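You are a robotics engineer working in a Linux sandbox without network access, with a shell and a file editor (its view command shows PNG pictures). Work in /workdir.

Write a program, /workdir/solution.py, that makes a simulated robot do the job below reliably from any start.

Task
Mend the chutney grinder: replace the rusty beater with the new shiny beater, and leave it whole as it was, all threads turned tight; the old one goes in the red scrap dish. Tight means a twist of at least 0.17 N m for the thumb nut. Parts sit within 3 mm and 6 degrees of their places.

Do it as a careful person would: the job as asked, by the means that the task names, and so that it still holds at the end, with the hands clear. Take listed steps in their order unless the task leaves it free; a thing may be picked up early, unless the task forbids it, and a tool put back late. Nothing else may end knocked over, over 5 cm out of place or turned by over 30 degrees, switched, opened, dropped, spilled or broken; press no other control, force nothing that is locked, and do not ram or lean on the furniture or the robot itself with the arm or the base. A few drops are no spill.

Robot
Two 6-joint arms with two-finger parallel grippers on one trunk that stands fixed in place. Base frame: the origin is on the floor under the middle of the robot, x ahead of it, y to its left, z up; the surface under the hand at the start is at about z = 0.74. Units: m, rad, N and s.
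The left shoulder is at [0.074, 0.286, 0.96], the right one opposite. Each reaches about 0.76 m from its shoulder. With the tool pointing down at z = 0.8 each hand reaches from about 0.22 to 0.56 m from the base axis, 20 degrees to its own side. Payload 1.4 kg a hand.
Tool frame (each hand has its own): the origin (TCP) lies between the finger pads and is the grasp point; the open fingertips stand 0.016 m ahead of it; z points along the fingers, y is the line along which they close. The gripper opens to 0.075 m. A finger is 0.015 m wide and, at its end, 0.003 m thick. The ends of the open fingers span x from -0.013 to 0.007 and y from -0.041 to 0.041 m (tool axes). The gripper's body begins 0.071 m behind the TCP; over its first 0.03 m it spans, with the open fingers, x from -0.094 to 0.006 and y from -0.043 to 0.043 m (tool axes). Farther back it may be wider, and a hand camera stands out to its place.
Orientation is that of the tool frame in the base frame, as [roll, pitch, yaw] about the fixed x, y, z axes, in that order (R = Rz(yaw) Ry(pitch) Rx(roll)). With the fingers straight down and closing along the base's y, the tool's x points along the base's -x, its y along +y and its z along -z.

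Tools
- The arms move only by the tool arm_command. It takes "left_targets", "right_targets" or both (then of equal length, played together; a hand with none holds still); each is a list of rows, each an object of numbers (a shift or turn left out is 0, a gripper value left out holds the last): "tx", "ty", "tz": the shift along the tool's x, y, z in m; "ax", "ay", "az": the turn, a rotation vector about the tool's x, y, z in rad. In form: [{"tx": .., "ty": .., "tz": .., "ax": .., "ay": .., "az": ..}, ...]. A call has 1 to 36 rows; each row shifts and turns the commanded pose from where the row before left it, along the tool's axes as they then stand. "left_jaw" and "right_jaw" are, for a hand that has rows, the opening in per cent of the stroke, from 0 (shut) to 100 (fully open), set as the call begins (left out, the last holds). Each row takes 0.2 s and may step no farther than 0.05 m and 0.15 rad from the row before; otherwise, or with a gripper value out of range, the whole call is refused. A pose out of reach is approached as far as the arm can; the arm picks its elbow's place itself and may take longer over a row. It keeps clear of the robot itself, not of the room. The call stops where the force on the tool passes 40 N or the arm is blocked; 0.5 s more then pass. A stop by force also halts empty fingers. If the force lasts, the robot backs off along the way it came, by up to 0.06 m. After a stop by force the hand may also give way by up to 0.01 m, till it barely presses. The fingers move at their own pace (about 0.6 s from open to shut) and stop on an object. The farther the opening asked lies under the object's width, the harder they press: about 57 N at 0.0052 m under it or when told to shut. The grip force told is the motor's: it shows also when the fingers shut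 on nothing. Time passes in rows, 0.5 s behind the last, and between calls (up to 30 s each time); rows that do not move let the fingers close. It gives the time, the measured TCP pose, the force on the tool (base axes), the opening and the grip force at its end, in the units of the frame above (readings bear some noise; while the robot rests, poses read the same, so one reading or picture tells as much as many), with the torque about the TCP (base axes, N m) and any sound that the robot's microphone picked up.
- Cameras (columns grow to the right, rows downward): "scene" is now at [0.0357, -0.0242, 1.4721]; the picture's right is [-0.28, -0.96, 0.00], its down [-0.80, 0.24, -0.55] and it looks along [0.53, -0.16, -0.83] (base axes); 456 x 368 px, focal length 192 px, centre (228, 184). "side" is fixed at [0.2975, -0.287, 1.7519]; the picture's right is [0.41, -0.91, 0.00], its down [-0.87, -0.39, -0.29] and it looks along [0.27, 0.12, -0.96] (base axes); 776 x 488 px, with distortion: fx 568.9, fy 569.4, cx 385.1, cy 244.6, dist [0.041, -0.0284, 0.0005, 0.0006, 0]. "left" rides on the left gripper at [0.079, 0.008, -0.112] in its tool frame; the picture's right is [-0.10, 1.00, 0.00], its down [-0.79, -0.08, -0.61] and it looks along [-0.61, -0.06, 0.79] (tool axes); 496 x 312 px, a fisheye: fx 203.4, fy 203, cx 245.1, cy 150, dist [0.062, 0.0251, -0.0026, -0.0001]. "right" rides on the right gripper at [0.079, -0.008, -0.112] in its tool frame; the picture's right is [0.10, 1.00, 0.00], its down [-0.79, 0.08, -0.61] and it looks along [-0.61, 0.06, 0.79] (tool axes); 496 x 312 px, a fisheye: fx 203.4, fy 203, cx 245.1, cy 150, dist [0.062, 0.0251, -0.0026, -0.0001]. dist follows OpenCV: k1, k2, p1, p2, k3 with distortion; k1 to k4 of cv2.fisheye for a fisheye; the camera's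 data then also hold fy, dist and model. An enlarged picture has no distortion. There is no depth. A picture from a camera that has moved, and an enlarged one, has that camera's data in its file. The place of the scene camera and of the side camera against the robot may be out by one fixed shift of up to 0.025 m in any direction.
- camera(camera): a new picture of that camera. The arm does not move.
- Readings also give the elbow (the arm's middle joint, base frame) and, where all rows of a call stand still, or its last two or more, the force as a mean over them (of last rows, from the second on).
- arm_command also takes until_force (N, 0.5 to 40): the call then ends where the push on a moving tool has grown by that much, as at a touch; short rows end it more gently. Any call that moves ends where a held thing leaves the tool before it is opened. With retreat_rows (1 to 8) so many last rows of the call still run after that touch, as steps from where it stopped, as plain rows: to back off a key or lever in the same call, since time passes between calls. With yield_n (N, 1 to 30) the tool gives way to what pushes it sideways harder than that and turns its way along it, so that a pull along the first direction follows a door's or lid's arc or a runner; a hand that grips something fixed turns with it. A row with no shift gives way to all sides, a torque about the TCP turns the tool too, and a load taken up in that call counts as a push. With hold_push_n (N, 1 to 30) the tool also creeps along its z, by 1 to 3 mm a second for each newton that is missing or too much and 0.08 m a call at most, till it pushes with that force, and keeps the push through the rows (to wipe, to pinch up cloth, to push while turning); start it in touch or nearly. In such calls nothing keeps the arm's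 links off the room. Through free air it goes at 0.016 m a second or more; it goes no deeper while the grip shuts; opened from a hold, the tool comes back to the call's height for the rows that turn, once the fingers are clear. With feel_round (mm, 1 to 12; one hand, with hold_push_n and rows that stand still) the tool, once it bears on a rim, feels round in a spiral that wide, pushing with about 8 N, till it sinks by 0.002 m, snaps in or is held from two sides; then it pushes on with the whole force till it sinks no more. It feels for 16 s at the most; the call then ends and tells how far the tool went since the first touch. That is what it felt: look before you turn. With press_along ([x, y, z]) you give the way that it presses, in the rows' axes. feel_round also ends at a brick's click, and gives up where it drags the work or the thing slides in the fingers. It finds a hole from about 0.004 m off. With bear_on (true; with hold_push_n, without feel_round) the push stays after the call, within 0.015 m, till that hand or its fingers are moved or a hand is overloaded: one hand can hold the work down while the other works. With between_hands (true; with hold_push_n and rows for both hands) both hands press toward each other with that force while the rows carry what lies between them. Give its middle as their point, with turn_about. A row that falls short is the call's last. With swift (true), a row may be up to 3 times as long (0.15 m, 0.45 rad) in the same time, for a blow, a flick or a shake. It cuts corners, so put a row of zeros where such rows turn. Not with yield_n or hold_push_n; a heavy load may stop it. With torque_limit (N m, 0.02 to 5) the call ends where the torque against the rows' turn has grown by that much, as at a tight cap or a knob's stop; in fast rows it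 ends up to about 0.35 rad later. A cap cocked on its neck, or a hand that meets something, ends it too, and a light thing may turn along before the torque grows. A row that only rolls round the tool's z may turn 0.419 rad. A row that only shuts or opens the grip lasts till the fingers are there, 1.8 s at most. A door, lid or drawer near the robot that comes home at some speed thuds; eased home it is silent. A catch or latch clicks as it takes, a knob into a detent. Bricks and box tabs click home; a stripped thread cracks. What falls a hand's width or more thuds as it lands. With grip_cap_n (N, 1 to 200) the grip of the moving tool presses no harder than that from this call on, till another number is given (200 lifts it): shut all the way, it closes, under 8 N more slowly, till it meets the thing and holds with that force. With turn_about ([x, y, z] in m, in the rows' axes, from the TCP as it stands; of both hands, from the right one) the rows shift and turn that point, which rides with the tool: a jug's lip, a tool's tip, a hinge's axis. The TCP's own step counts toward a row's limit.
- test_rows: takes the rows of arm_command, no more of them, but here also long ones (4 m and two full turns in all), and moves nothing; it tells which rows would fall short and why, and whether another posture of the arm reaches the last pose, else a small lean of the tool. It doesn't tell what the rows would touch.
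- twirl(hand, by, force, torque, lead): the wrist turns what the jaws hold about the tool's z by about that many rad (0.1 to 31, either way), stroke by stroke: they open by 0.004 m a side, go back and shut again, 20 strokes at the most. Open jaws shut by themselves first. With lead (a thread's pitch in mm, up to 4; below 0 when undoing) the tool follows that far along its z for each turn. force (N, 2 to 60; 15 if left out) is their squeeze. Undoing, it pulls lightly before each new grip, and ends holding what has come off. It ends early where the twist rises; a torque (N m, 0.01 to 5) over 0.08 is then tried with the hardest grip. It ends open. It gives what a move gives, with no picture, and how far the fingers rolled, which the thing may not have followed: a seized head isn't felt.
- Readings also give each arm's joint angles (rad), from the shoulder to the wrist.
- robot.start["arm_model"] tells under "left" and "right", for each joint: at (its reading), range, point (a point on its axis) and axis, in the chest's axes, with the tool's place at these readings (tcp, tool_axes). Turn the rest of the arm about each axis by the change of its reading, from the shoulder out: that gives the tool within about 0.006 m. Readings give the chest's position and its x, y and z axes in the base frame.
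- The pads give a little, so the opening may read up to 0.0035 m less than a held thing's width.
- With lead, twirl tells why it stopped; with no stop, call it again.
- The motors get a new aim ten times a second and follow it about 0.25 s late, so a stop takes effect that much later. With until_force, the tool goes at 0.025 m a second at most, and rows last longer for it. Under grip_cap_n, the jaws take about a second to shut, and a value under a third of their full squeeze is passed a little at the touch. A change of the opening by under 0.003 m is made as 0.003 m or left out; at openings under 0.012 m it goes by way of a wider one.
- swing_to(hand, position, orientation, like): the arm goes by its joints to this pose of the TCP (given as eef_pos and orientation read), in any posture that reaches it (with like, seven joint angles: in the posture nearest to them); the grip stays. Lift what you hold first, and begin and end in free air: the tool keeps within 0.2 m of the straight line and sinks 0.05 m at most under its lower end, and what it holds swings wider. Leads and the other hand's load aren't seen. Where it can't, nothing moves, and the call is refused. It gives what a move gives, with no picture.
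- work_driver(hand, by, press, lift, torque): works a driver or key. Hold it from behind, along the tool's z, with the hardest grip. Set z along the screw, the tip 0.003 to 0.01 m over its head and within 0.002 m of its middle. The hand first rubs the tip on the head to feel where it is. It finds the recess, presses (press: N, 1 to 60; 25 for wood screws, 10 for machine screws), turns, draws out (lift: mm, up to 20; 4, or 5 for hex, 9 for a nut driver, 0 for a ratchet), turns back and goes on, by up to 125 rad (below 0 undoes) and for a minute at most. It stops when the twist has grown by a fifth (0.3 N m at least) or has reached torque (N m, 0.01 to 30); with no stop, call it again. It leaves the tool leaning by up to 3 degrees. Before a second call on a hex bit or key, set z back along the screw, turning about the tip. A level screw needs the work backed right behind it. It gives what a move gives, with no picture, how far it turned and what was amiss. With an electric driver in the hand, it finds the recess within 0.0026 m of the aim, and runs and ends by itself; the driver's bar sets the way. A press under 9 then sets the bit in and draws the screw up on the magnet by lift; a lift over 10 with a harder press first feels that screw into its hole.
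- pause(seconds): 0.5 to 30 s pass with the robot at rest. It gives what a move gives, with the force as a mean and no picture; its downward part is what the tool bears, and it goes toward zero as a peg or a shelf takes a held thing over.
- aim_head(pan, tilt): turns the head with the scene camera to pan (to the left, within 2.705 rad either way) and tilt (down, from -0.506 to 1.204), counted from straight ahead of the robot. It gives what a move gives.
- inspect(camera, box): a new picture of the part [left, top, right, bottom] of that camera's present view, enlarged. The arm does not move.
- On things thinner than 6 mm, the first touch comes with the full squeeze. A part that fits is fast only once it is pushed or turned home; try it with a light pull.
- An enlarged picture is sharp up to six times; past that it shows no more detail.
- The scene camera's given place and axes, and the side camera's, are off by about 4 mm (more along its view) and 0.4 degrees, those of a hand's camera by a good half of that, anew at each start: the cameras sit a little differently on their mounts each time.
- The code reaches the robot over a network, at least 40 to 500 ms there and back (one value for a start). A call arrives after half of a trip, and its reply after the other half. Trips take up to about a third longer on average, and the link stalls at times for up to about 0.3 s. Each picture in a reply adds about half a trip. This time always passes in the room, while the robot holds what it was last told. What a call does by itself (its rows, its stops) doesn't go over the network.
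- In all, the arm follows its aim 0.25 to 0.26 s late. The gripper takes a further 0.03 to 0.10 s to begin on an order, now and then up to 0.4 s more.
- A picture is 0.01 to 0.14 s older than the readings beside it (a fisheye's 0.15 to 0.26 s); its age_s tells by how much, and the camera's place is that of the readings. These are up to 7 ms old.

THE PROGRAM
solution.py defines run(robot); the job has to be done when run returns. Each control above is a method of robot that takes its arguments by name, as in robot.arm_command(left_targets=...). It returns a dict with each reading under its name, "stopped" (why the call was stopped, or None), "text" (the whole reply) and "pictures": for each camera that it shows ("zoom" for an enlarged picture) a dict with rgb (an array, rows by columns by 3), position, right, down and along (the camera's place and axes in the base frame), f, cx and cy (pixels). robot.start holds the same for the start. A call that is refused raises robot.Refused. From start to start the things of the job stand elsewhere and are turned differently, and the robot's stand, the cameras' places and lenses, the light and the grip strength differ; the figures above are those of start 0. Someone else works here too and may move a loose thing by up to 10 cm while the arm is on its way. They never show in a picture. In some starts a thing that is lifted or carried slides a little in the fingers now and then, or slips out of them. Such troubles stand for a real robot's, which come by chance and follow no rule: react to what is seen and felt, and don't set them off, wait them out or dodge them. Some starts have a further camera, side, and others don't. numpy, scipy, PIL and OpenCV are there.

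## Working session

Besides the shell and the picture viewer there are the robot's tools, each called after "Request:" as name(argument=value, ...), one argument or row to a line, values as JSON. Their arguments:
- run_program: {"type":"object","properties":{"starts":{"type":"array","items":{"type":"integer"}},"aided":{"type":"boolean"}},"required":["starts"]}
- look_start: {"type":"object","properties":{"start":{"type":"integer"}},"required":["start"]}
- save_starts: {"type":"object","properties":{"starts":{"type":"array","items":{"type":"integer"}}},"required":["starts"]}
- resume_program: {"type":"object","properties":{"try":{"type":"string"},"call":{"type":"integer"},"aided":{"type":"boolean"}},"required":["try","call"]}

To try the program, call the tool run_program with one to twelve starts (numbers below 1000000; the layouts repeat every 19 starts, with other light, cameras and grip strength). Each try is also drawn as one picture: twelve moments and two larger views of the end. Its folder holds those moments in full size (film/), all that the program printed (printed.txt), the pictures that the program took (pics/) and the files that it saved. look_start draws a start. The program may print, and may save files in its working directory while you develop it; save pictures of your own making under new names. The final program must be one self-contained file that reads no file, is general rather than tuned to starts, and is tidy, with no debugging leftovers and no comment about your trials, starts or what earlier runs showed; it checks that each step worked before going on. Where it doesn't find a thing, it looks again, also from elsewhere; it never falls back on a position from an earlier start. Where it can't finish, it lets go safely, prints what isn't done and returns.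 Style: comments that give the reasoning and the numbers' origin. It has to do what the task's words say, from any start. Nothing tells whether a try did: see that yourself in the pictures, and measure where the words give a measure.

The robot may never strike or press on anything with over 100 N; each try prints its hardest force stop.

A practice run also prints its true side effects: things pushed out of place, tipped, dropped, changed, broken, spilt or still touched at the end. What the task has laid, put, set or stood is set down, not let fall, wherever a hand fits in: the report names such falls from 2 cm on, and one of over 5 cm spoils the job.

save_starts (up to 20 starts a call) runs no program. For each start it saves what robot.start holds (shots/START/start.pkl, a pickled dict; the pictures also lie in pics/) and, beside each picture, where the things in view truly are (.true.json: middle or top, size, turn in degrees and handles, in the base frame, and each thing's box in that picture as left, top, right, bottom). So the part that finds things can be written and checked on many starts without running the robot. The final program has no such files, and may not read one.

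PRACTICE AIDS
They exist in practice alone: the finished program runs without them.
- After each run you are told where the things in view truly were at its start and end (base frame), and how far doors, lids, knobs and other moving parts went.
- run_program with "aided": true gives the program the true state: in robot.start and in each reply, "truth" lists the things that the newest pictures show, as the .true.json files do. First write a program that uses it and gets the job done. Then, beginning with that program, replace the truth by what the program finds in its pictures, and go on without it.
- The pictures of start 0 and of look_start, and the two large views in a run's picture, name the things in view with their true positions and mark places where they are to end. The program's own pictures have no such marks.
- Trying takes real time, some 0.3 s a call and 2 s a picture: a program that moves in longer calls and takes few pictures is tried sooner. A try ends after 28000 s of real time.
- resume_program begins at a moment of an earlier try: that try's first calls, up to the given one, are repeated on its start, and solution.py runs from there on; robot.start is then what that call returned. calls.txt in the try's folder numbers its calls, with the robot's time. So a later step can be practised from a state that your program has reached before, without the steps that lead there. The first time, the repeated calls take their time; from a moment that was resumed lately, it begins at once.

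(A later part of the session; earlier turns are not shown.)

Request:
run_program(
  starts=[59,60,61,62,63,64,65,66,67,68,69,75],
)

```text
start 59: the program ran to its end; ended at 854 s after 465 calls; force stops 0; side effects: none; picture: runs/051_start59/film.png
truly, at the start (base frame, m): chutney jar middle [0.485, 0.068, 0.795], turned -97.0 degrees; shiny beater middle [0.628, 0.016, 0.749], turned -153.0 degrees; thumb nut middle [0.488, 0.091, 0.827], turned -97.0 degrees; chutney jar lid middle [0.486, 0.074, 0.864], turned -97.0 degrees; rusty beater middle [0.488, 0.091, 0.799], turned -97.0 degrees; scrap dish top [0.772, -0.342, 0.744], turned -100.0 degrees; filter lid middle [0.423, 0.262, 0.753], turned -90.0 degrees; filter pot middle [0.523, 0.257, 0.775], turned -90.0 degrees; pressing disc middle [0.428, 0.362, 0.769], turned -90.0 degrees; brass tray middle [0.498, -0.333, 0.748], turned -90.0 degrees; pierced cup middle [0.523, 0.362, 0.773], turned -90.0 degrees
truly, at the end (base frame, m): chutney jar middle [0.446, -0.07, 0.795], turned 137.0 degrees; shiny beater middle [0.463, -0.086, 0.799], turned -77.0 degrees; sealing collar middle [0.462, -0.086, 0.813], turned 126.0 degrees; thumb nut middle [0.452, -0.105, 0.798], turned -95.0 degrees; chutney jar lid middle [0.471, -0.352, 0.764], turned 154.0 degrees; rusty beater middle [0.773, -0.343, 0.753], turned 91.0 degrees; scrap dish top [0.772, -0.342, 0.744], turned -100.0 degrees; filter lid middle [0.423, 0.262, 0.753], turned -90.0 degrees; filter pot middle [0.523, 0.257, 0.775], turned -90.0 degrees; brass tray middle [0.498, -0.333, 0.748], turned -90.0 degrees; pressing disc middle [0.428, 0.362, 0.769], turned -90.0 degrees; pierced cup middle [0.523, 0.362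, 0.773], turned -90.0 degrees
truly, parts that move: red gift box right inner wall turns from 90 (shut) to 0 (open) degrees: 0 at the start, 0 to 0 on the way, 0 at the end; red gift box right wall top turns from 90 (shut) to 0 (open) degrees: 0 at the start, 0 to 0 on the way, 0 at the end; red gift box right outer wall turns from 90 (shut) to 0 (open) degrees: -0 at the start, -0 to -0 on the way, -0 at the end; red gift box right front ear turns from 90 (shut) to 0 (open) degrees: -0 at the start, -0 to -0 on the way, -0 at the end
While letting go: the right hand can't reach [0.222 0.019 1.051]
While letting go: the left arm is blocked on its way to [0.27 0.31 1.  ]
Stopped because the right arm is blocked on its way to [0.19 0.12 0.89]. Not done: screw on the thumb nut; tighten the thumb nut; shut the lid; put the jar back.

start 60: the program ran to its end; ended at 909 s after 483 calls; force stops 0; side effects: none; picture: runs/051_start60/film.png
truly, at the start (base frame, m): chutney jar middle [0.502, 0.072, 0.795], turned -72.0 degrees; shiny beater middle [0.59, -0.095, 0.749], turned -92.0 degrees; thumb nut middle [0.495, 0.094, 0.827], turned -72.0 degrees; chutney jar lid middle [0.5, 0.078, 0.864], turned -72.0 degrees; rusty beater middle [0.495, 0.094, 0.799], turned -72.0 degrees; scrap dish top [0.733, -0.332, 0.744], turned 17.0 degrees; filter lid middle [0.373, 0.262, 0.753], turned -90.0 degrees; filter pot middle [0.473, 0.257, 0.775], turned -90.0 degrees; pressing disc middle [0.378, 0.362, 0.769], turned -90.0 degrees; brass tray middle [0.448, -0.333, 0.748], turned -90.0 degrees; pierced cup middle [0.473, 0.362, 0.773], turned -90.0 degrees
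truly, at the end (base frame, m): chutney jar middle [0.499, 0.072, 0.795], turned -73.0 degrees; shiny beater middle [0.491, 0.094, 0.799], turned 108.0 degrees; sealing collar middle [0.492, 0.094, 0.813], turned -67.0 degrees; thumb nut middle [0.492, 0.094, 0.827], turned 13.0 degrees; chutney jar lid middle [0.497, 0.078, 0.864], turned -73.0 degrees; rusty beater middle [0.737, -0.331, 0.753], turned 87.0 degrees; scrap dish top [0.733, -0.332, 0.744], turned 17.0 degrees; pressing disc middle [0.378, 0.362, 0.769], turned -90.0 degrees; filter lid middle [0.373, 0.262, 0.753], turned -90.0 degrees; filter pot middle [0.473, 0.257, 0.775], turned -90.0 degrees; pierced cup middle [0.473, 0.362, 0.773], turned -90.0 degrees; brass tray middle [0.448, -0.333, 0.748], turned -90.0 degrees; red gift box right inner wall middle [0.443, 0.568, 0.741], turned to 0.0 degrees (shut 90.0, open 0.0); red gift box right wall top middle [0.443, 0.605, 0.741], turned to 0.0 degrees (shut 90.0, open 0.0); red gift box right front ear middle [0.354, 0.655, 0.741], turned to -0.0 degrees (shut 90.0, open 0.0)
truly, parts that move: red gift box right inner wall turns from 90 (shut) to 0 (open) degrees: 0 at the start, 0 to 0 on the way, 0 at the end; red gift box right wall top turns from 90 (shut) to 0 (open) degrees: 0 at the start, 0 to 0 on the way, 0 at the end; red gift box right front ear turns from 90 (shut) to 0 (open) degrees: -0 at the start, -0 to -0 on the way, -0 at the end; red gift box right outer wall turns from 90 (shut) to 0 (open) degrees: -0 at the start, -0 to -0 on the way, -0 at the end
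The grinder has its new beater and is shut again; the rusty beater lies in the scrap dish.

start 61: the program ran to its end; ended at 961 s after 475 calls; force stops 0; side effects: none; picture: runs/051_start61/film.png
truly, at the start (base frame, m): chutney jar middle [0.486, 0.043, 0.795], turned -110.0 degrees; shiny beater middle [0.602, -0.151, 0.749], turned 86.0 degrees; thumb nut middle [0.494, 0.064, 0.827], turned -110.0 degrees; chutney jar lid middle [0.488, 0.048, 0.864], turned -110.0 degrees; rusty beater middle [0.494, 0.064, 0.799], turned -110.0 degrees; scrap dish top [0.714, -0.282, 0.744], turned 40.0 degrees; pressing disc middle [0.328, 0.362, 0.769], turned -90.0 degrees; pierced cup middle [0.423, 0.362, 0.773], turned -90.0 degrees; red gift box right inner wall middle [0.393, 0.568, 0.741], turned to 0.0 degrees (shut 90.0, open 0.0); filter lid middle [0.323, 0.262, 0.753], turned -90.0 degrees; red gift box right wall top middle [0.393, 0.605, 0.741], turned to 0.0 degrees (shut 90.0, open 0.0); brass tray middle [0.398, -0.333, 0.748], turned -90.0 degrees; red gift box right front ear middle [0.304, 0.655, 0.741], turned to -0.0 degrees (shut 90.0, open 0.0); filter pot middle [0.423, 0.257, 0.775], turned -90.0 degrees; red gift box right outer wall middle [0.393, 0.642, 0.741], turned to -0.0 degrees (shut 90.0, open 0.0); red gift box right back ear middle [0.482, 0.655, 0.741], turned to 0.0 degrees (shut 90.0, open 0.0)
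truly, at the end (base frame, m): chutney jar middle [0.484, 0.04, 0.795], turned -110.0 degrees; shiny beater middle [0.491, 0.061, 0.799], turned -110.0 degrees; sealing collar middle [0.492, 0.062, 0.813], turned -131.0 degrees; thumb nut middle [0.492, 0.061, 0.827], turned -24.0 degrees; chutney jar lid middle [0.486, 0.045, 0.864], turned -110.0 degrees; rusty beater middle [0.722, -0.279, 0.753], turned 90.0 degrees; scrap dish top [0.714, -0.282, 0.744], turned 40.0 degrees; pressing disc middle [0.328, 0.362, 0.769], turned -90.0 degrees; filter lid middle [0.323, 0.262, 0.753], turned -90.0 degrees; pierced cup middle [0.423, 0.362, 0.773], turned -90.0 degrees; filter pot middle [0.423, 0.257, 0.775], turned -90.0 degrees; brass tray middle [0.398, -0.333, 0.748], turned -90.0 degrees; red gift box right inner wall middle [0.393, 0.568, 0.741], turned to 0.0 degrees (shut 90.0, open 0.0); red gift box right wall top middle [0.393, 0.605, 0.741], turned to 0.0 degrees (shut 90.0, open 0.0); red gift box right front ear middle [0.304, 0.655, 0.741], turned to -0.0 degrees (shut 90.0, open 0.0); napkin middle [0.632, 0.313, 0.758], its own corners [[0.551, 0.354, 0.741], [0.606, 0.26, 0.741], [0.758, 0.276, 0.741], [0.608, 0.364, 0.747]], 20% lying open
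truly, parts that move: red gift box right inner wall turns from 90 (shut) to 0 (open) degrees: 0 at the start, 0 to 0 on the way, 0 at the end; red gift box right wall top turns from 90 (shut) to 0 (open) degrees: 0 at the start, 0 to 0 on the way, 0 at the end; red gift box right front ear turns from 90 (shut) to 0 (open) degrees: -0 at the start, -0 to -0 on the way, -0 at the end; red gift box right outer wall turns from 90 (shut) to 0 (open) degrees: -0 at the start, -0 to -0 on the way, -0 at the end; red gift box right back ear turns from 90 (shut) to 0 (open) degrees: 0 at the start, 0 to 0 on the way, 0 at the end
The grinder has its new beater and is shut again; the rusty beater lies in the scrap dish.

start 62: the program ran to its end; ended at 862 s after 452 calls; force stops 0; side effects: none; picture: runs/051_start62/film.png
truly, at the start (base frame, m): chutney jar middle [0.395, -0.019, 0.795], turned -72.0 degrees; shiny beater middle [0.578, -0.137, 0.749], turned -78.0 degrees; sealing collar middle [0.388, 0.003, 0.813], turned -72.0 degrees; thumb nut middle [0.388, 0.003, 0.827], turned -72.0 degrees; chutney jar lid middle [0.393, -0.013, 0.864], turned -72.0 degrees; rusty beater middle [0.388, 0.003, 0.799], turned -72.0 degrees; scrap dish top [0.612, -0.295, 0.744], turned -92.0 degrees; brass tray middle [0.398, -0.333, 0.748], turned -90.0 degrees; filter lid middle [0.323, 0.262, 0.753], turned -90.0 degrees; filter pot middle [0.423, 0.257, 0.775], turned -90.0 degrees; pressing disc middle [0.328, 0.362, 0.769], turned -90.0 degrees; red scrap dish middle [0.612, -0.295, 0.751], turned -92.0 degrees; pierced cup middle [0.423, 0.362, 0.773], turned -90.0 degrees
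truly, at the end (base frame, m): chutney jar middle [0.396, -0.021, 0.795], turned -72.0 degrees; shiny beater middle [0.389, 0.002, 0.799], turned 108.0 degrees; sealing collar middle [0.389, 0.002, 0.813], turned -87.0 degrees; thumb nut middle [0.389, 0.001, 0.827], turned 11.0 degrees; chutney jar lid middle [0.394, -0.015, 0.864], turned -72.0 degrees; rusty beater middle [0.61, -0.293, 0.753], turned 89.0 degrees; scrap dish top [0.612, -0.295, 0.744], turned -92.0 degrees; pressing disc middle [0.328, 0.362, 0.769], turned -90.0 degrees; filter lid middle [0.323, 0.262, 0.753], turned -90.0 degrees; filter pot middle [0.423, 0.257, 0.775], turned -90.0 degrees; pierced cup middle [0.423, 0.362, 0.773], turned -90.0 degrees; brass tray middle [0.398, -0.333, 0.748], turned -90.0 degrees; red gift box right inner wall middle [0.393, 0.568, 0.741], turned to 0.0 degrees (shut 90.0, open 0.0); red gift box right wall top middle [0.393, 0.605, 0.741], turned to 0.0 degrees (shut 90.0, open 0.0); red scrap dish middle [0.612, -0.295, 0.751], turned -92.0 degrees; red gift box right front ear middle [0.304, 0.655, 0.741], turned to -0.0 degrees (shut 90.0, open 0.0)
truly, parts that move: red gift box right inner wall turns from 90 (shut) to 0 (open) degrees: 0 at the start, 0 to 0 on the way, 0 at the end; red gift box right wall top turns from 90 (shut) to 0 (open) degrees: 0 at the start, 0 to 0 on the way, 0 at the end; red gift box right front ear turns from 90 (shut) to 0 (open) degrees: -0 at the start, -0 to -0 on the way, -0 at the end; red gift box right outer wall turns from 90 (shut) to 0 (open) degrees: -0 at the start, -0 to -0 on the way, -0 at the end
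The grinder has its new beater and is shut again; the rusty beater lies in the scrap dish.

start 63: the program ran to its end; ended at 885 s after 443 calls; force stops 0; side effects: none; picture: runs/051_start63/film.png
truly, at the start (base frame, m): chutney jar middle [0.409, -0.047, 0.795], turned -72.0 degrees; shiny beater middle [0.629, -0.151, 0.749], turned -149.0 degrees; sealing collar middle [0.402, -0.025, 0.813], turned -72.0 degrees; thumb nut middle [0.402, -0.025, 0.827], turned -72.0 degrees; chutney jar lid middle [0.407, -0.041, 0.864], turned -72.0 degrees; rusty beater middle [0.402, -0.025, 0.799], turned -72.0 degrees; scrap dish top [0.712, -0.321, 0.744], turned 12.0 degrees; brass tray middle [0.448, -0.333, 0.748], turned -90.0 degrees; filter lid middle [0.373, 0.262, 0.753], turned -90.0 degrees; filter pot middle [0.473, 0.257, 0.775], turned -90.0 degrees; pressing disc middle [0.378, 0.362, 0.769], turned -90.0 degrees; pierced cup middle [0.473, 0.362, 0.773], turned -90.0 degrees
truly, at the end (base frame, m): chutney jar middle [0.411, -0.05, 0.795], turned -72.0 degrees; shiny beater middle [0.404, -0.029, 0.799], turned 108.0 degrees; sealing collar middle [0.404, -0.028, 0.813], turned -89.0 degrees; thumb nut middle [0.404, -0.028, 0.827], turned 15.0 degrees; chutney jar lid middle [0.409, -0.044, 0.864], turned -72.0 degrees; rusty beater middle [0.713, -0.322, 0.753], turned 88.0 degrees; scrap dish top [0.712, -0.321, 0.744], turned 12.0 degrees; pressing disc middle [0.378, 0.362, 0.769], turned -90.0 degrees; filter lid middle [0.373, 0.262, 0.753], turned -90.0 degrees; pierced cup middle [0.473, 0.362, 0.773], turned -90.0 degrees; filter pot middle [0.473, 0.257, 0.775], turned -90.0 degrees; brass tray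 middle [0.448, -0.333, 0.748], turned -90.0 degrees; red gift box right inner wall middle [0.443, 0.568, 0.741], turned to 0.0 degrees (shut 90.0, open 0.0); red gift box right wall top middle [0.443, 0.605, 0.741], turned to 0.0 degrees (shut 90.0, open 0.0); red gift box right front ear middle [0.354, 0.655, 0.741], turned to -0.0 degrees (shut 90.0, open 0.0)
truly, parts that move: red gift box right inner wall turns from 90 (shut) to 0 (open) degrees: 0 at the start, 0 to 0 on the way, 0 at the end; red gift box right wall top turns from 90 (shut) to 0 (open) degrees: 0 at the start, 0 to 0 on the way, 0 at the end; red gift box right front ear turns from 90 (shut) to 0 (open) degrees: -0 at the start, -0 to -0 on the way, -0 at the end
The grinder has its new beater and is shut again; the rusty beater lies in the scrap dish.

start 64: the program ran to its end; ended at 859 s after 446 calls; force stops 0; side effects: none; picture: runs/051_start64/film.png
truly, at the start (base frame, m): chutney jar middle [0.436, 0.049, 0.795], turned -81.0 degrees; shiny beater middle [0.624, -0.203, 0.749], turned 135.0 degrees; sealing collar middle [0.433, 0.072, 0.813], turned -81.0 degrees; thumb nut middle [0.433, 0.072, 0.827], turned -81.0 degrees; chutney jar lid middle [0.435, 0.055, 0.864], turned -81.0 degrees; rusty beater middle [0.433, 0.072, 0.799], turned -81.0 degrees; scrap dish top [0.683, -0.388, 0.744], turned -86.0 degrees; filter lid middle [0.323, 0.262, 0.753], turned -90.0 degrees; filter pot middle [0.423, 0.257, 0.775], turned -90.0 degrees; brass tray middle [0.398, -0.333, 0.748], turned -90.0 degrees; pressing disc middle [0.328, 0.362, 0.769], turned -90.0 degrees; pierced cup middle [0.423, 0.362, 0.773], turned -90.0 degrees; napkin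 middle [0.632, 0.313, 0.758], its own corners [[0.551, 0.354, 0.741], [0.606, 0.26, 0.741], [0.758, 0.276, 0.741], [0.608, 0.364, 0.747]], 20% lying open
truly, at the end (base frame, m): chutney jar middle [0.439, 0.046, 0.795], turned -81.0 degrees; shiny beater middle [0.435, 0.07, 0.799], turned -81.0 degrees; sealing collar middle [0.435, 0.07, 0.813], turned -73.0 degrees; thumb nut middle [0.435, 0.069, 0.827], turned 22.0 degrees; chutney jar lid middle [0.437, 0.052, 0.864], turned -81.0 degrees; rusty beater middle [0.683, -0.386, 0.753], turned 83.0 degrees; scrap dish top [0.683, -0.388, 0.744], turned -86.0 degrees; pressing disc middle [0.328, 0.362, 0.769], turned -90.0 degrees; filter lid middle [0.323, 0.262, 0.753], turned -90.0 degrees; filter pot middle [0.423, 0.257, 0.775], turned -90.0 degrees; pierced cup middle [0.423, 0.362, 0.773], turned -90.0 degrees; brass tray middle [0.398, -0.333, 0.748], turned -90.0 degrees; red gift box right inner wall middle [0.393, 0.568, 0.741], turned to 0.0 degrees (shut 90.0, open 0.0); red gift box right wall top middle [0.393, 0.605, 0.741], turned to 0.0 degrees (shut 90.0, open 0.0); napkin middle [0.632, 0.313, 0.758], its own corners [[0.551, 0.354, 0.741], [0.606, 0.26, 0.741], [0.758, 0.276, 0.741], [0.608, 0.364, 0.747]], 20% lying open; red gift box right front ear middle [0.304, 0.655, 0.741], turned to -0.0 degrees (shut 90.0, open 0.0)
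truly, parts that move: red gift box right inner wall turns from 90 (shut) to 0 (open) degrees: 0 at the start, 0 to 0 on the way, 0 at the end; red gift box right wall top turns from 90 (shut) to 0 (open) degrees: 0 at the start, 0 to 0 on the way, 0 at the end; red gift box right front ear turns from 90 (shut) to 0 (open) degrees: -0 at the start, -0 to -0 on the way, -0 at the end; red gift box right outer wall turns from 90 (shut) to 0 (open) degrees: -0 at the start, -0 to -0 on the way, -0 at the end
The grinder has its new beater and is shut again; the rusty beater lies in the scrap dish.

start 65: the program ran to its end; ended at 868 s after 461 calls; force stops 0; side effects: none; picture: runs/051_start65/film.png
truly, at the start (base frame, m): chutney jar middle [0.377, -0.038, 0.795], turned -83.0 degrees; shiny beater middle [0.583, -0.154, 0.749], turned -32.0 degrees; sealing collar middle [0.374, -0.015, 0.813], turned -83.0 degrees; thumb nut middle [0.374, -0.015, 0.827], turned -83.0 degrees; chutney jar lid middle [0.376, -0.032, 0.864], turned -83.0 degrees; rusty beater middle [0.374, -0.015, 0.799], turned -83.0 degrees; scrap dish top [0.643, -0.34, 0.744], turned 139.0 degrees; brass tray middle [0.398, -0.333, 0.748], turned -90.0 degrees; filter lid middle [0.323, 0.262, 0.753], turned -90.0 degrees; filter pot middle [0.423, 0.257, 0.775], turned -90.0 degrees; pressing disc middle [0.328, 0.362, 0.769], turned -90.0 degrees; pierced cup middle [0.423, 0.362, 0.773], turned -90.0 degrees; red scrap dish middle [0.643, -0.34, 0.751], turned 139.0 degrees
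truly, at the end (base frame, m): chutney jar middle [0.377, -0.04, 0.795], turned -83.0 degrees; shiny beater middle [0.375, -0.016, 0.799], turned 96.0 degrees; sealing collar middle [0.375, -0.017, 0.813], turned -61.0 degrees; thumb nut middle [0.375, -0.017, 0.827], turned 3.0 degrees; chutney jar lid middle [0.376, -0.033, 0.864], turned -84.0 degrees; rusty beater middle [0.642, -0.337, 0.753], turned 87.0 degrees; scrap dish top [0.643, -0.34, 0.744], turned 139.0 degrees; pressing disc middle [0.328, 0.362, 0.769], turned -90.0 degrees; filter lid middle [0.323, 0.262, 0.753], turned -90.0 degrees; filter pot middle [0.423, 0.257, 0.775], turned -90.0 degrees; pierced cup middle [0.423, 0.362, 0.773], turned -90.0 degrees; brass tray middle [0.398, -0.333, 0.748], turned -90.0 degrees; red gift box right inner wall middle [0.393, 0.568, 0.741], turned to 0.0 degrees (shut 90.0, open 0.0); red gift box right wall top middle [0.393, 0.605, 0.741], turned to 0.0 degrees (shut 90.0, open 0.0); napkin middle [0.632, 0.313, 0.758], its own corners [[0.551, 0.354, 0.741], [0.606, 0.26, 0.741], [0.758, 0.276, 0.741], [0.608, 0.364, 0.747]], 20% lying open; red gift box right front ear middle [0.304, 0.655, 0.741], turned to -0.0 degrees (shut 90.0, open 0.0)
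truly, parts that move: red gift box right inner wall turns from 90 (shut) to 0 (open) degrees: 0 at the start, 0 to 0 on the way, 0 at the end; red gift box right wall top turns from 90 (shut) to 0 (open) degrees: 0 at the start, 0 to 0 on the way, 0 at the end; red gift box right front ear turns from 90 (shut) to 0 (open) degrees: -0 at the start, -0 to -0 on the way, -0 at the end
The grinder has its new beater and is shut again; the rusty beater lies in the scrap dish.

start 66: the program ran to its end; ended at 832 s after 443 calls; force stops 0; side effects: none; picture: runs/051_start66/film.png
truly, at the start (base frame, m): chutney jar middle [0.411, -0.027, 0.795], turned -22.0 degrees; shiny beater middle [0.643, -0.168, 0.749], turned 109.0 degrees; sealing collar middle [0.39, -0.018, 0.813], turned -22.0 degrees; thumb nut middle [0.39, -0.018, 0.827], turned -22.0 degrees; chutney jar lid middle [0.406, -0.025, 0.864], turned -22.0 degrees; rusty beater middle [0.39, -0.018, 0.799], turned -22.0 degrees; scrap dish top [0.746, -0.33, 0.744], turned -19.0 degrees; brass tray middle [0.448, -0.333, 0.748], turned -90.0 degrees; filter lid middle [0.373, 0.262, 0.753], turned -90.0 degrees; filter pot middle [0.473, 0.257, 0.775], turned -90.0 degrees; pressing disc middle [0.378, 0.362, 0.769], turned -90.0 degrees; pierced cup middle [0.473, 0.362, 0.773], turned -90.0 degrees
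truly, at the end (base frame, m): chutney jar middle [0.412, -0.031, 0.795], turned -26.0 degrees; shiny beater middle [0.391, -0.02, 0.799], turned -26.0 degrees; sealing collar middle [0.391, -0.02, 0.813], turned -15.0 degrees; thumb nut middle [0.391, -0.021, 0.827], turned 60.0 degrees; chutney jar lid middle [0.406, -0.028, 0.864], turned -26.0 degrees; rusty beater middle [0.748, -0.329, 0.753], turned 87.0 degrees; scrap dish top [0.746, -0.33, 0.744], turned -19.0 degrees; pressing disc middle [0.378, 0.362, 0.769], turned -90.0 degrees; filter lid middle [0.373, 0.262, 0.753], turned -90.0 degrees; brass tray middle [0.448, -0.333, 0.748], turned -90.0 degrees; filter pot middle [0.473, 0.257, 0.775], turned -90.0 degrees; pierced cup middle [0.473, 0.362, 0.773], turned -90.0 degrees; red gift box right inner wall middle [0.443, 0.568, 0.741], turned to 0.0 degrees (shut 90.0, open 0.0); red gift box right wall top middle [0.443, 0.605, 0.741], turned to 0.0 degrees (shut 90.0, open 0.0)
truly, parts that move: red gift box right inner wall turns from 90 (shut) to 0 (open) degrees: 0 at the start, 0 to 0 on the way, 0 at the end; red gift box right wall top turns from 90 (shut) to 0 (open) degrees: 0 at the start, 0 to 0 on the way, 0 at the end; red gift box right front ear turns from 90 (shut) to 0 (open) degrees: -0 at the start, -0 to -0 on the way, -0 at the end
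The grinder has its new beater and is shut again; the rusty beater lies in the scrap dish.

start 67: the program ran to its end; ended at 915 s after 447 calls; force stops 0; side effects: none; picture: runs/051_start67/film.png
truly, at the start (base frame, m): chutney jar middle [0.413, 0.067, 0.795], turned -123.0 degrees; shiny beater middle [0.646, -0.256, 0.749], turned -96.0 degrees; sealing collar middle [0.425, 0.086, 0.813], turned -123.0 degrees; thumb nut middle [0.425, 0.086, 0.827], turned -123.0 degrees; chutney jar lid middle [0.416, 0.072, 0.864], turned -123.0 degrees; rusty beater middle [0.425, 0.086, 0.799], turned -123.0 degrees; scrap dish top [0.684, -0.372, 0.744], turned -79.0 degrees; filter lid middle [0.323, 0.262, 0.753], turned -90.0 degrees; filter pot middle [0.423, 0.257, 0.775], turned -90.0 degrees; brass tray middle [0.398, -0.333, 0.748], turned -90.0 degrees; pressing disc middle [0.328, 0.362, 0.769], turned -90.0 degrees; pierced cup middle [0.423, 0.362, 0.773], turned -90.0 degrees; napkin middle [0.632, 0.313, 0.758], its own corners [[0.551, 0.354, 0.741], [0.606, 0.26, 0.741], [0.758, 0.276, 0.741], [0.608, 0.364, 0.747]], 20% lying open
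truly, at the end (base frame, m): chutney jar middle [0.415, 0.064, 0.795], turned -124.0 degrees; shiny beater middle [0.428, 0.083, 0.799], turned 56.0 degrees; sealing collar middle [0.428, 0.083, 0.813], turned -130.0 degrees; thumb nut middle [0.428, 0.083, 0.827], turned -36.0 degrees; chutney jar lid middle [0.418, 0.069, 0.864], turned -124.0 degrees; rusty beater middle [0.686, -0.372, 0.753], turned 84.0 degrees; scrap dish top [0.684, -0.372, 0.744], turned -79.0 degrees; pressing disc middle [0.328, 0.362, 0.769], turned -90.0 degrees; filter lid middle [0.323, 0.262, 0.753], turned -90.0 degrees; pierced cup middle [0.423, 0.362, 0.773], turned -90.0 degrees; filter pot middle [0.423, 0.257, 0.775], turned -90.0 degrees; brass tray middle [0.398, -0.333, 0.748], turned -90.0 degrees; red gift box right inner wall middle [0.393, 0.568, 0.741], turned to 0.0 degrees (shut 90.0, open 0.0); red gift box right wall top middle [0.393, 0.605, 0.741], turned to 0.0 degrees (shut 90.0, open 0.0); red gift box right front ear middle [0.304, 0.655, 0.741], turned to -0.0 degrees (shut 90.0, open 0.0); napkin middle [0.632, 0.313, 0.758], its own corners [[0.551, 0.354, 0.741], [0.606, 0.26, 0.741], [0.758, 0.276, 0.741], [0.608, 0.364, 0.747]], 20% lying open
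truly, parts that move: red gift box right inner wall turns from 90 (shut) to 0 (open) degrees: 0 at the start, 0 to 0 on the way, 0 at the end; red gift box right wall top turns from 90 (shut) to 0 (open) degrees: 0 at the start, 0 to 0 on the way, 0 at the end; red gift box right front ear turns from 90 (shut) to 0 (open) degrees: -0 at the start, -0 to -0 on the way, -0 at the end; red gift box right outer wall turns from 90 (shut) to 0 (open) degrees: -0 at the start, -0 to -0 on the way, -0 at the end
The grinder has its new beater and is shut again; the rusty beater lies in the scrap dish.

start 68: the program ran to its end; ended at 918 s after 487 calls; force stops 0; side effects: none; picture: runs/051_start68/film.png
truly, at the start (base frame, m): chutney jar middle [0.506, 0.057, 0.795], turned -54.0 degrees; shiny beater middle [0.732, -0.286, 0.749], turned 52.0 degrees; thumb nut middle [0.492, 0.076, 0.827], turned -54.0 degrees; chutney jar lid middle [0.502, 0.062, 0.864], turned -54.0 degrees; rusty beater middle [0.492, 0.076, 0.799], turned -54.0 degrees; scrap dish top [0.6, -0.393, 0.744], turned -96.0 degrees; pressing disc middle [0.328, 0.362, 0.769], turned -90.0 degrees; pierced cup middle [0.423, 0.362, 0.773], turned -90.0 degrees; red gift box right inner wall middle [0.393, 0.568, 0.741], turned to 0.0 degrees (shut 90.0, open 0.0); filter lid middle [0.323, 0.262, 0.753], turned -90.0 degrees; red gift box right wall top middle [0.393, 0.605, 0.741], turned to 0.0 degrees (shut 90.0, open 0.0); red gift box right front ear middle [0.304, 0.655, 0.741], turned to -0.0 degrees (shut 90.0, open 0.0); brass tray middle [0.398, -0.333, 0.748], turned -90.0 degrees; filter pot middle [0.423, 0.257, 0.775], turned -90.0 degrees; red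 gift box right outer wall middle [0.393, 0.642, 0.741], turned to -0.0 degrees (shut 90.0, open 0.0); red gift box right back ear middle [0.482, 0.655, 0.741], turned to 0.0 degrees (shut 90.0, open 0.0)
truly, at the end (base frame, m): chutney jar middle [0.504, 0.053, 0.795], turned -55.0 degrees; shiny beater middle [0.491, 0.071, 0.799], turned -55.0 degrees; sealing collar middle [0.491, 0.072, 0.813], turned -73.0 degrees; thumb nut middle [0.491, 0.072, 0.827], turned 51.0 degrees; chutney jar lid middle [0.5, 0.058, 0.864], turned -56.0 degrees; rusty beater middle [0.602, -0.393, 0.753], turned 92.0 degrees; scrap dish top [0.6, -0.393, 0.744], turned -96.0 degrees; pressing disc middle [0.328, 0.362, 0.769], turned -90.0 degrees; filter lid middle [0.323, 0.262, 0.753], turned -90.0 degrees; filter pot middle [0.423, 0.257, 0.775], turned -90.0 degrees; brass tray middle [0.398, -0.333, 0.748], turned -90.0 degrees; pierced cup middle [0.423, 0.362, 0.773], turned -90.0 degrees; red gift box right inner wall middle [0.393, 0.568, 0.741], turned to 0.0 degrees (shut 90.0, open 0.0); red gift box right wall top middle [0.393, 0.605, 0.741], turned to 0.0 degrees (shut 90.0, open 0.0); red scrap dish middle [0.6, -0.393, 0.751], turned -96.0 degrees; napkin middle [0.632, 0.313, 0.758], its own corners [[0.551, 0.354, 0.741], [0.606, 0.26, 0.741], [0.758, 0.276, 0.741], [0.608, 0.364, 0.747]], 20% lying open
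truly, parts that move: red gift box right inner wall turns from 90 (shut) to 0 (open) degrees: 0 at the start, 0 to 0 on the way, 0 at the end; red gift box right wall top turns from 90 (shut) to 0 (open) degrees: 0 at the start, 0 to 0 on the way, 0 at the end; red gift box right front ear turns from 90 (shut) to 0 (open) degrees: -0 at the start, -0 to -0 on the way, -0 at the end; red gift box right outer wall turns from 90 (shut) to 0 (open) degrees: -0 at the start, -0 to -0 on the way, -0 at the end; red gift box right back ear turns from 90 (shut) to 0 (open) degrees: 0 at the start, 0 to 0 on the way, 0 at the end
The grinder has its new beater and is shut again; the rusty beater lies in the scrap dish.

start 69: the program ran to its end; ended at 949 s after 505 calls; force stops 0; side effects: none; picture: runs/051_start69/film.png
truly, at the start (base frame, m): chutney jar middle [0.489, 0.085, 0.795], turned -113.0 degrees; shiny beater middle [0.535, -0.14, 0.749], turned 9.0 degrees; thumb nut middle [0.498, 0.106, 0.827], turned -113.0 degrees; chutney jar lid middle [0.491, 0.091, 0.864], turned -113.0 degrees; rusty beater middle [0.498, 0.106, 0.799], turned -113.0 degrees; scrap dish top [0.713, -0.311, 0.744], turned -156.0 degrees; filter lid middle [0.323, 0.262, 0.753], turned -90.0 degrees; filter pot middle [0.423, 0.257, 0.775], turned -90.0 degrees; pressing disc middle [0.328, 0.362, 0.769], turned -90.0 degrees; brass tray middle [0.398, -0.333, 0.748], turned -90.0 degrees; pierced cup middle [0.423, 0.362, 0.773], turned -90.0 degrees; leaflet middle [0.692, 0.018, 0.889], turned -92.0 degrees; napkin middle [0.632, 0.313, 0.758], its own corners [[0.551, 0.354, 0.741], [0.606, 0.26, 0.741], [0.758, 0.276, 0.741], [0.608, 0.364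, 0.747]], 20% lying open
truly, at the end (base frame, m): chutney jar middle [0.486, 0.082, 0.795], turned -113.0 degrees; shiny beater middle [0.495, 0.103, 0.799], turned 67.0 degrees; sealing collar middle [0.496, 0.103, 0.813], turned -91.0 degrees; thumb nut middle [0.495, 0.103, 0.827], turned -36.0 degrees; chutney jar lid middle [0.488, 0.088, 0.864], turned -113.0 degrees; rusty beater middle [0.712, -0.309, 0.753], turned 90.0 degrees; scrap dish top [0.713, -0.311, 0.744], turned -156.0 degrees; pressing disc middle [0.328, 0.362, 0.769], turned -90.0 degrees; filter lid middle [0.323, 0.262, 0.753], turned -90.0 degrees; filter pot middle [0.423, 0.257, 0.775], turned -90.0 degrees; pierced cup middle [0.423, 0.362, 0.773], turned -90.0 degrees; brass tray middle [0.398, -0.333, 0.748], turned -90.0 degrees; red gift box right inner wall middle [0.393, 0.568, 0.741], turned to 0.0 degrees (shut 90.0, open 0.0); red gift box right wall top middle [0.393, 0.605, 0.741], turned to 0.0 degrees (shut 90.0, open 0.0); napkin middle [0.632, 0.313, 0.758], its own corners [[0.551, 0.354, 0.741], [0.606, 0.26, 0.741], [0.758, 0.276, 0.741], [0.608, 0.364, 0.747]], 20% lying open; red gift box right front ear middle [0.304, 0.655, 0.741], turned to -0.0 degrees (shut 90.0, open 0.0)
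truly, parts that move: red gift box right inner wall turns from 90 (shut) to 0 (open) degrees: 0 at the start, 0 to 0 on the way, 0 at the end; red gift box right wall top turns from 90 (shut) to 0 (open) degrees: 0 at the start, 0 to 0 on the way, 0 at the end; red gift box right front ear turns from 90 (shut) to 0 (open) degrees: -0 at the start, -0 to -0 on the way, -0 at the end; red gift box right outer wall turns from 90 (shut) to 0 (open) degrees: -0 at the start, -0 to -0 on the way, -0 at the end
The grinder has its new beater and is shut again; the rusty beater lies in the scrap dish.

start 75: the program ran to its end; ended at 1064 s after 485 calls; force stops 0; side effects: none; picture: runs/051_start75/film.png
truly, at the start (base frame, m): chutney jar middle [0.518, 0.094, 0.795], turned -79.0 degrees; shiny beater middle [0.757, -0.155, 0.749], turned -160.0 degrees; thumb nut middle [0.513, 0.117, 0.827], turned -79.0 degrees; chutney jar lid middle [0.517, 0.1, 0.864], turned -79.0 degrees; scrap dish top [0.791, -0.342, 0.744], turned 41.0 degrees; filter lid middle [0.423, 0.262, 0.753], turned -90.0 degrees; filter pot middle [0.523, 0.257, 0.775], turned -90.0 degrees; pressing disc middle [0.428, 0.362, 0.769], turned -90.0 degrees; brass tray middle [0.498, -0.333, 0.748], turned -90.0 degrees; pierced cup middle [0.523, 0.362, 0.773], turned -90.0 degrees
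truly, at the end (base frame, m): chutney jar middle [0.518, 0.092, 0.795], turned -79.0 degrees; shiny beater middle [0.514, 0.116, 0.799], turned -80.0 degrees; sealing collar middle [0.514, 0.116, 0.813], turned -102.0 degrees; thumb nut middle [0.514, 0.115, 0.827], turned -2.0 degrees; chutney jar lid middle [0.517, 0.098, 0.864], turned -80.0 degrees; rusty beater middle [0.799, -0.34, 0.753], turned 87.0 degrees; scrap dish top [0.791, -0.342, 0.744], turned 41.0 degrees; pressing disc middle [0.428, 0.362, 0.769], turned -90.0 degrees; filter lid middle [0.423, 0.262, 0.753], turned -90.0 degrees; brass tray middle [0.498, -0.333, 0.748], turned -90.0 degrees; pierced cup middle [0.523, 0.362, 0.773], turned -90.0 degrees; filter pot middle [0.523, 0.257, 0.775], turned -90.0 degrees; red gift box right inner wall middle [0.493, 0.568, 0.741], turned to 0.0 degrees (shut 90.0, open 0.0); red gift box right wall top middle [0.493, 0.605, 0.741], turned to 0.0 degrees (shut 90.0, open 0.0)
truly, parts that move: red gift box right inner wall turns from 90 (shut) to 0 (open) degrees: 0 at the start, 0 to 0 on the way, 0 at the end; red gift box right wall top turns from 90 (shut) to 0 (open) degrees: 0 at the start, 0 to 0 on the way, 0 at the end; red gift box right outer wall turns from 90 (shut) to 0 (open) degrees: -0 at the start, -0 to -0 on the way, -0 at the end; red gift box right front ear turns from 90 (shut) to 0 (open) degrees: -0 at the start, -0 to -0 on the way, -0 at the end
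The grinder has its new beater and is shut again; the rusty beater lies in the scrap dish.
```

```bash
cd /workdir; ls runs/051_start59; cat runs/051_start59/printed.txt; wc -l runs/051_start59/calls.txt; wc -l src/*.py solution.py; cmp solution.py dev/final_b.py && echo same
```

```text
calls.txt
film
film.png
pics
printed.txt
solution.py
While letting go: the right hand can't reach [0.222 0.019 1.051]
While letting go: the left arm is blocked on its way to [0.27 0.31 1.  ]
Stopped because the right arm is blocked on its way to [0.19 0.12 0.89]. Not done: screw on the thumb nut; tighten the thumb nut; shut the lid; put the jar back.
465 runs/051_start59/calls.txt
   179 src/p1_geom.py
   196 src/p2_calib.py
   233 src/p3_arm.py
   225 src/p4_sight.py
    79 src/p5_shapes.py
   486 src/p6_bench.py
    40 src/p7_moves.py
   602 src/p8_job.py
    13 src/p9_run.py
  2046 solution.py
  4099 total
same
```

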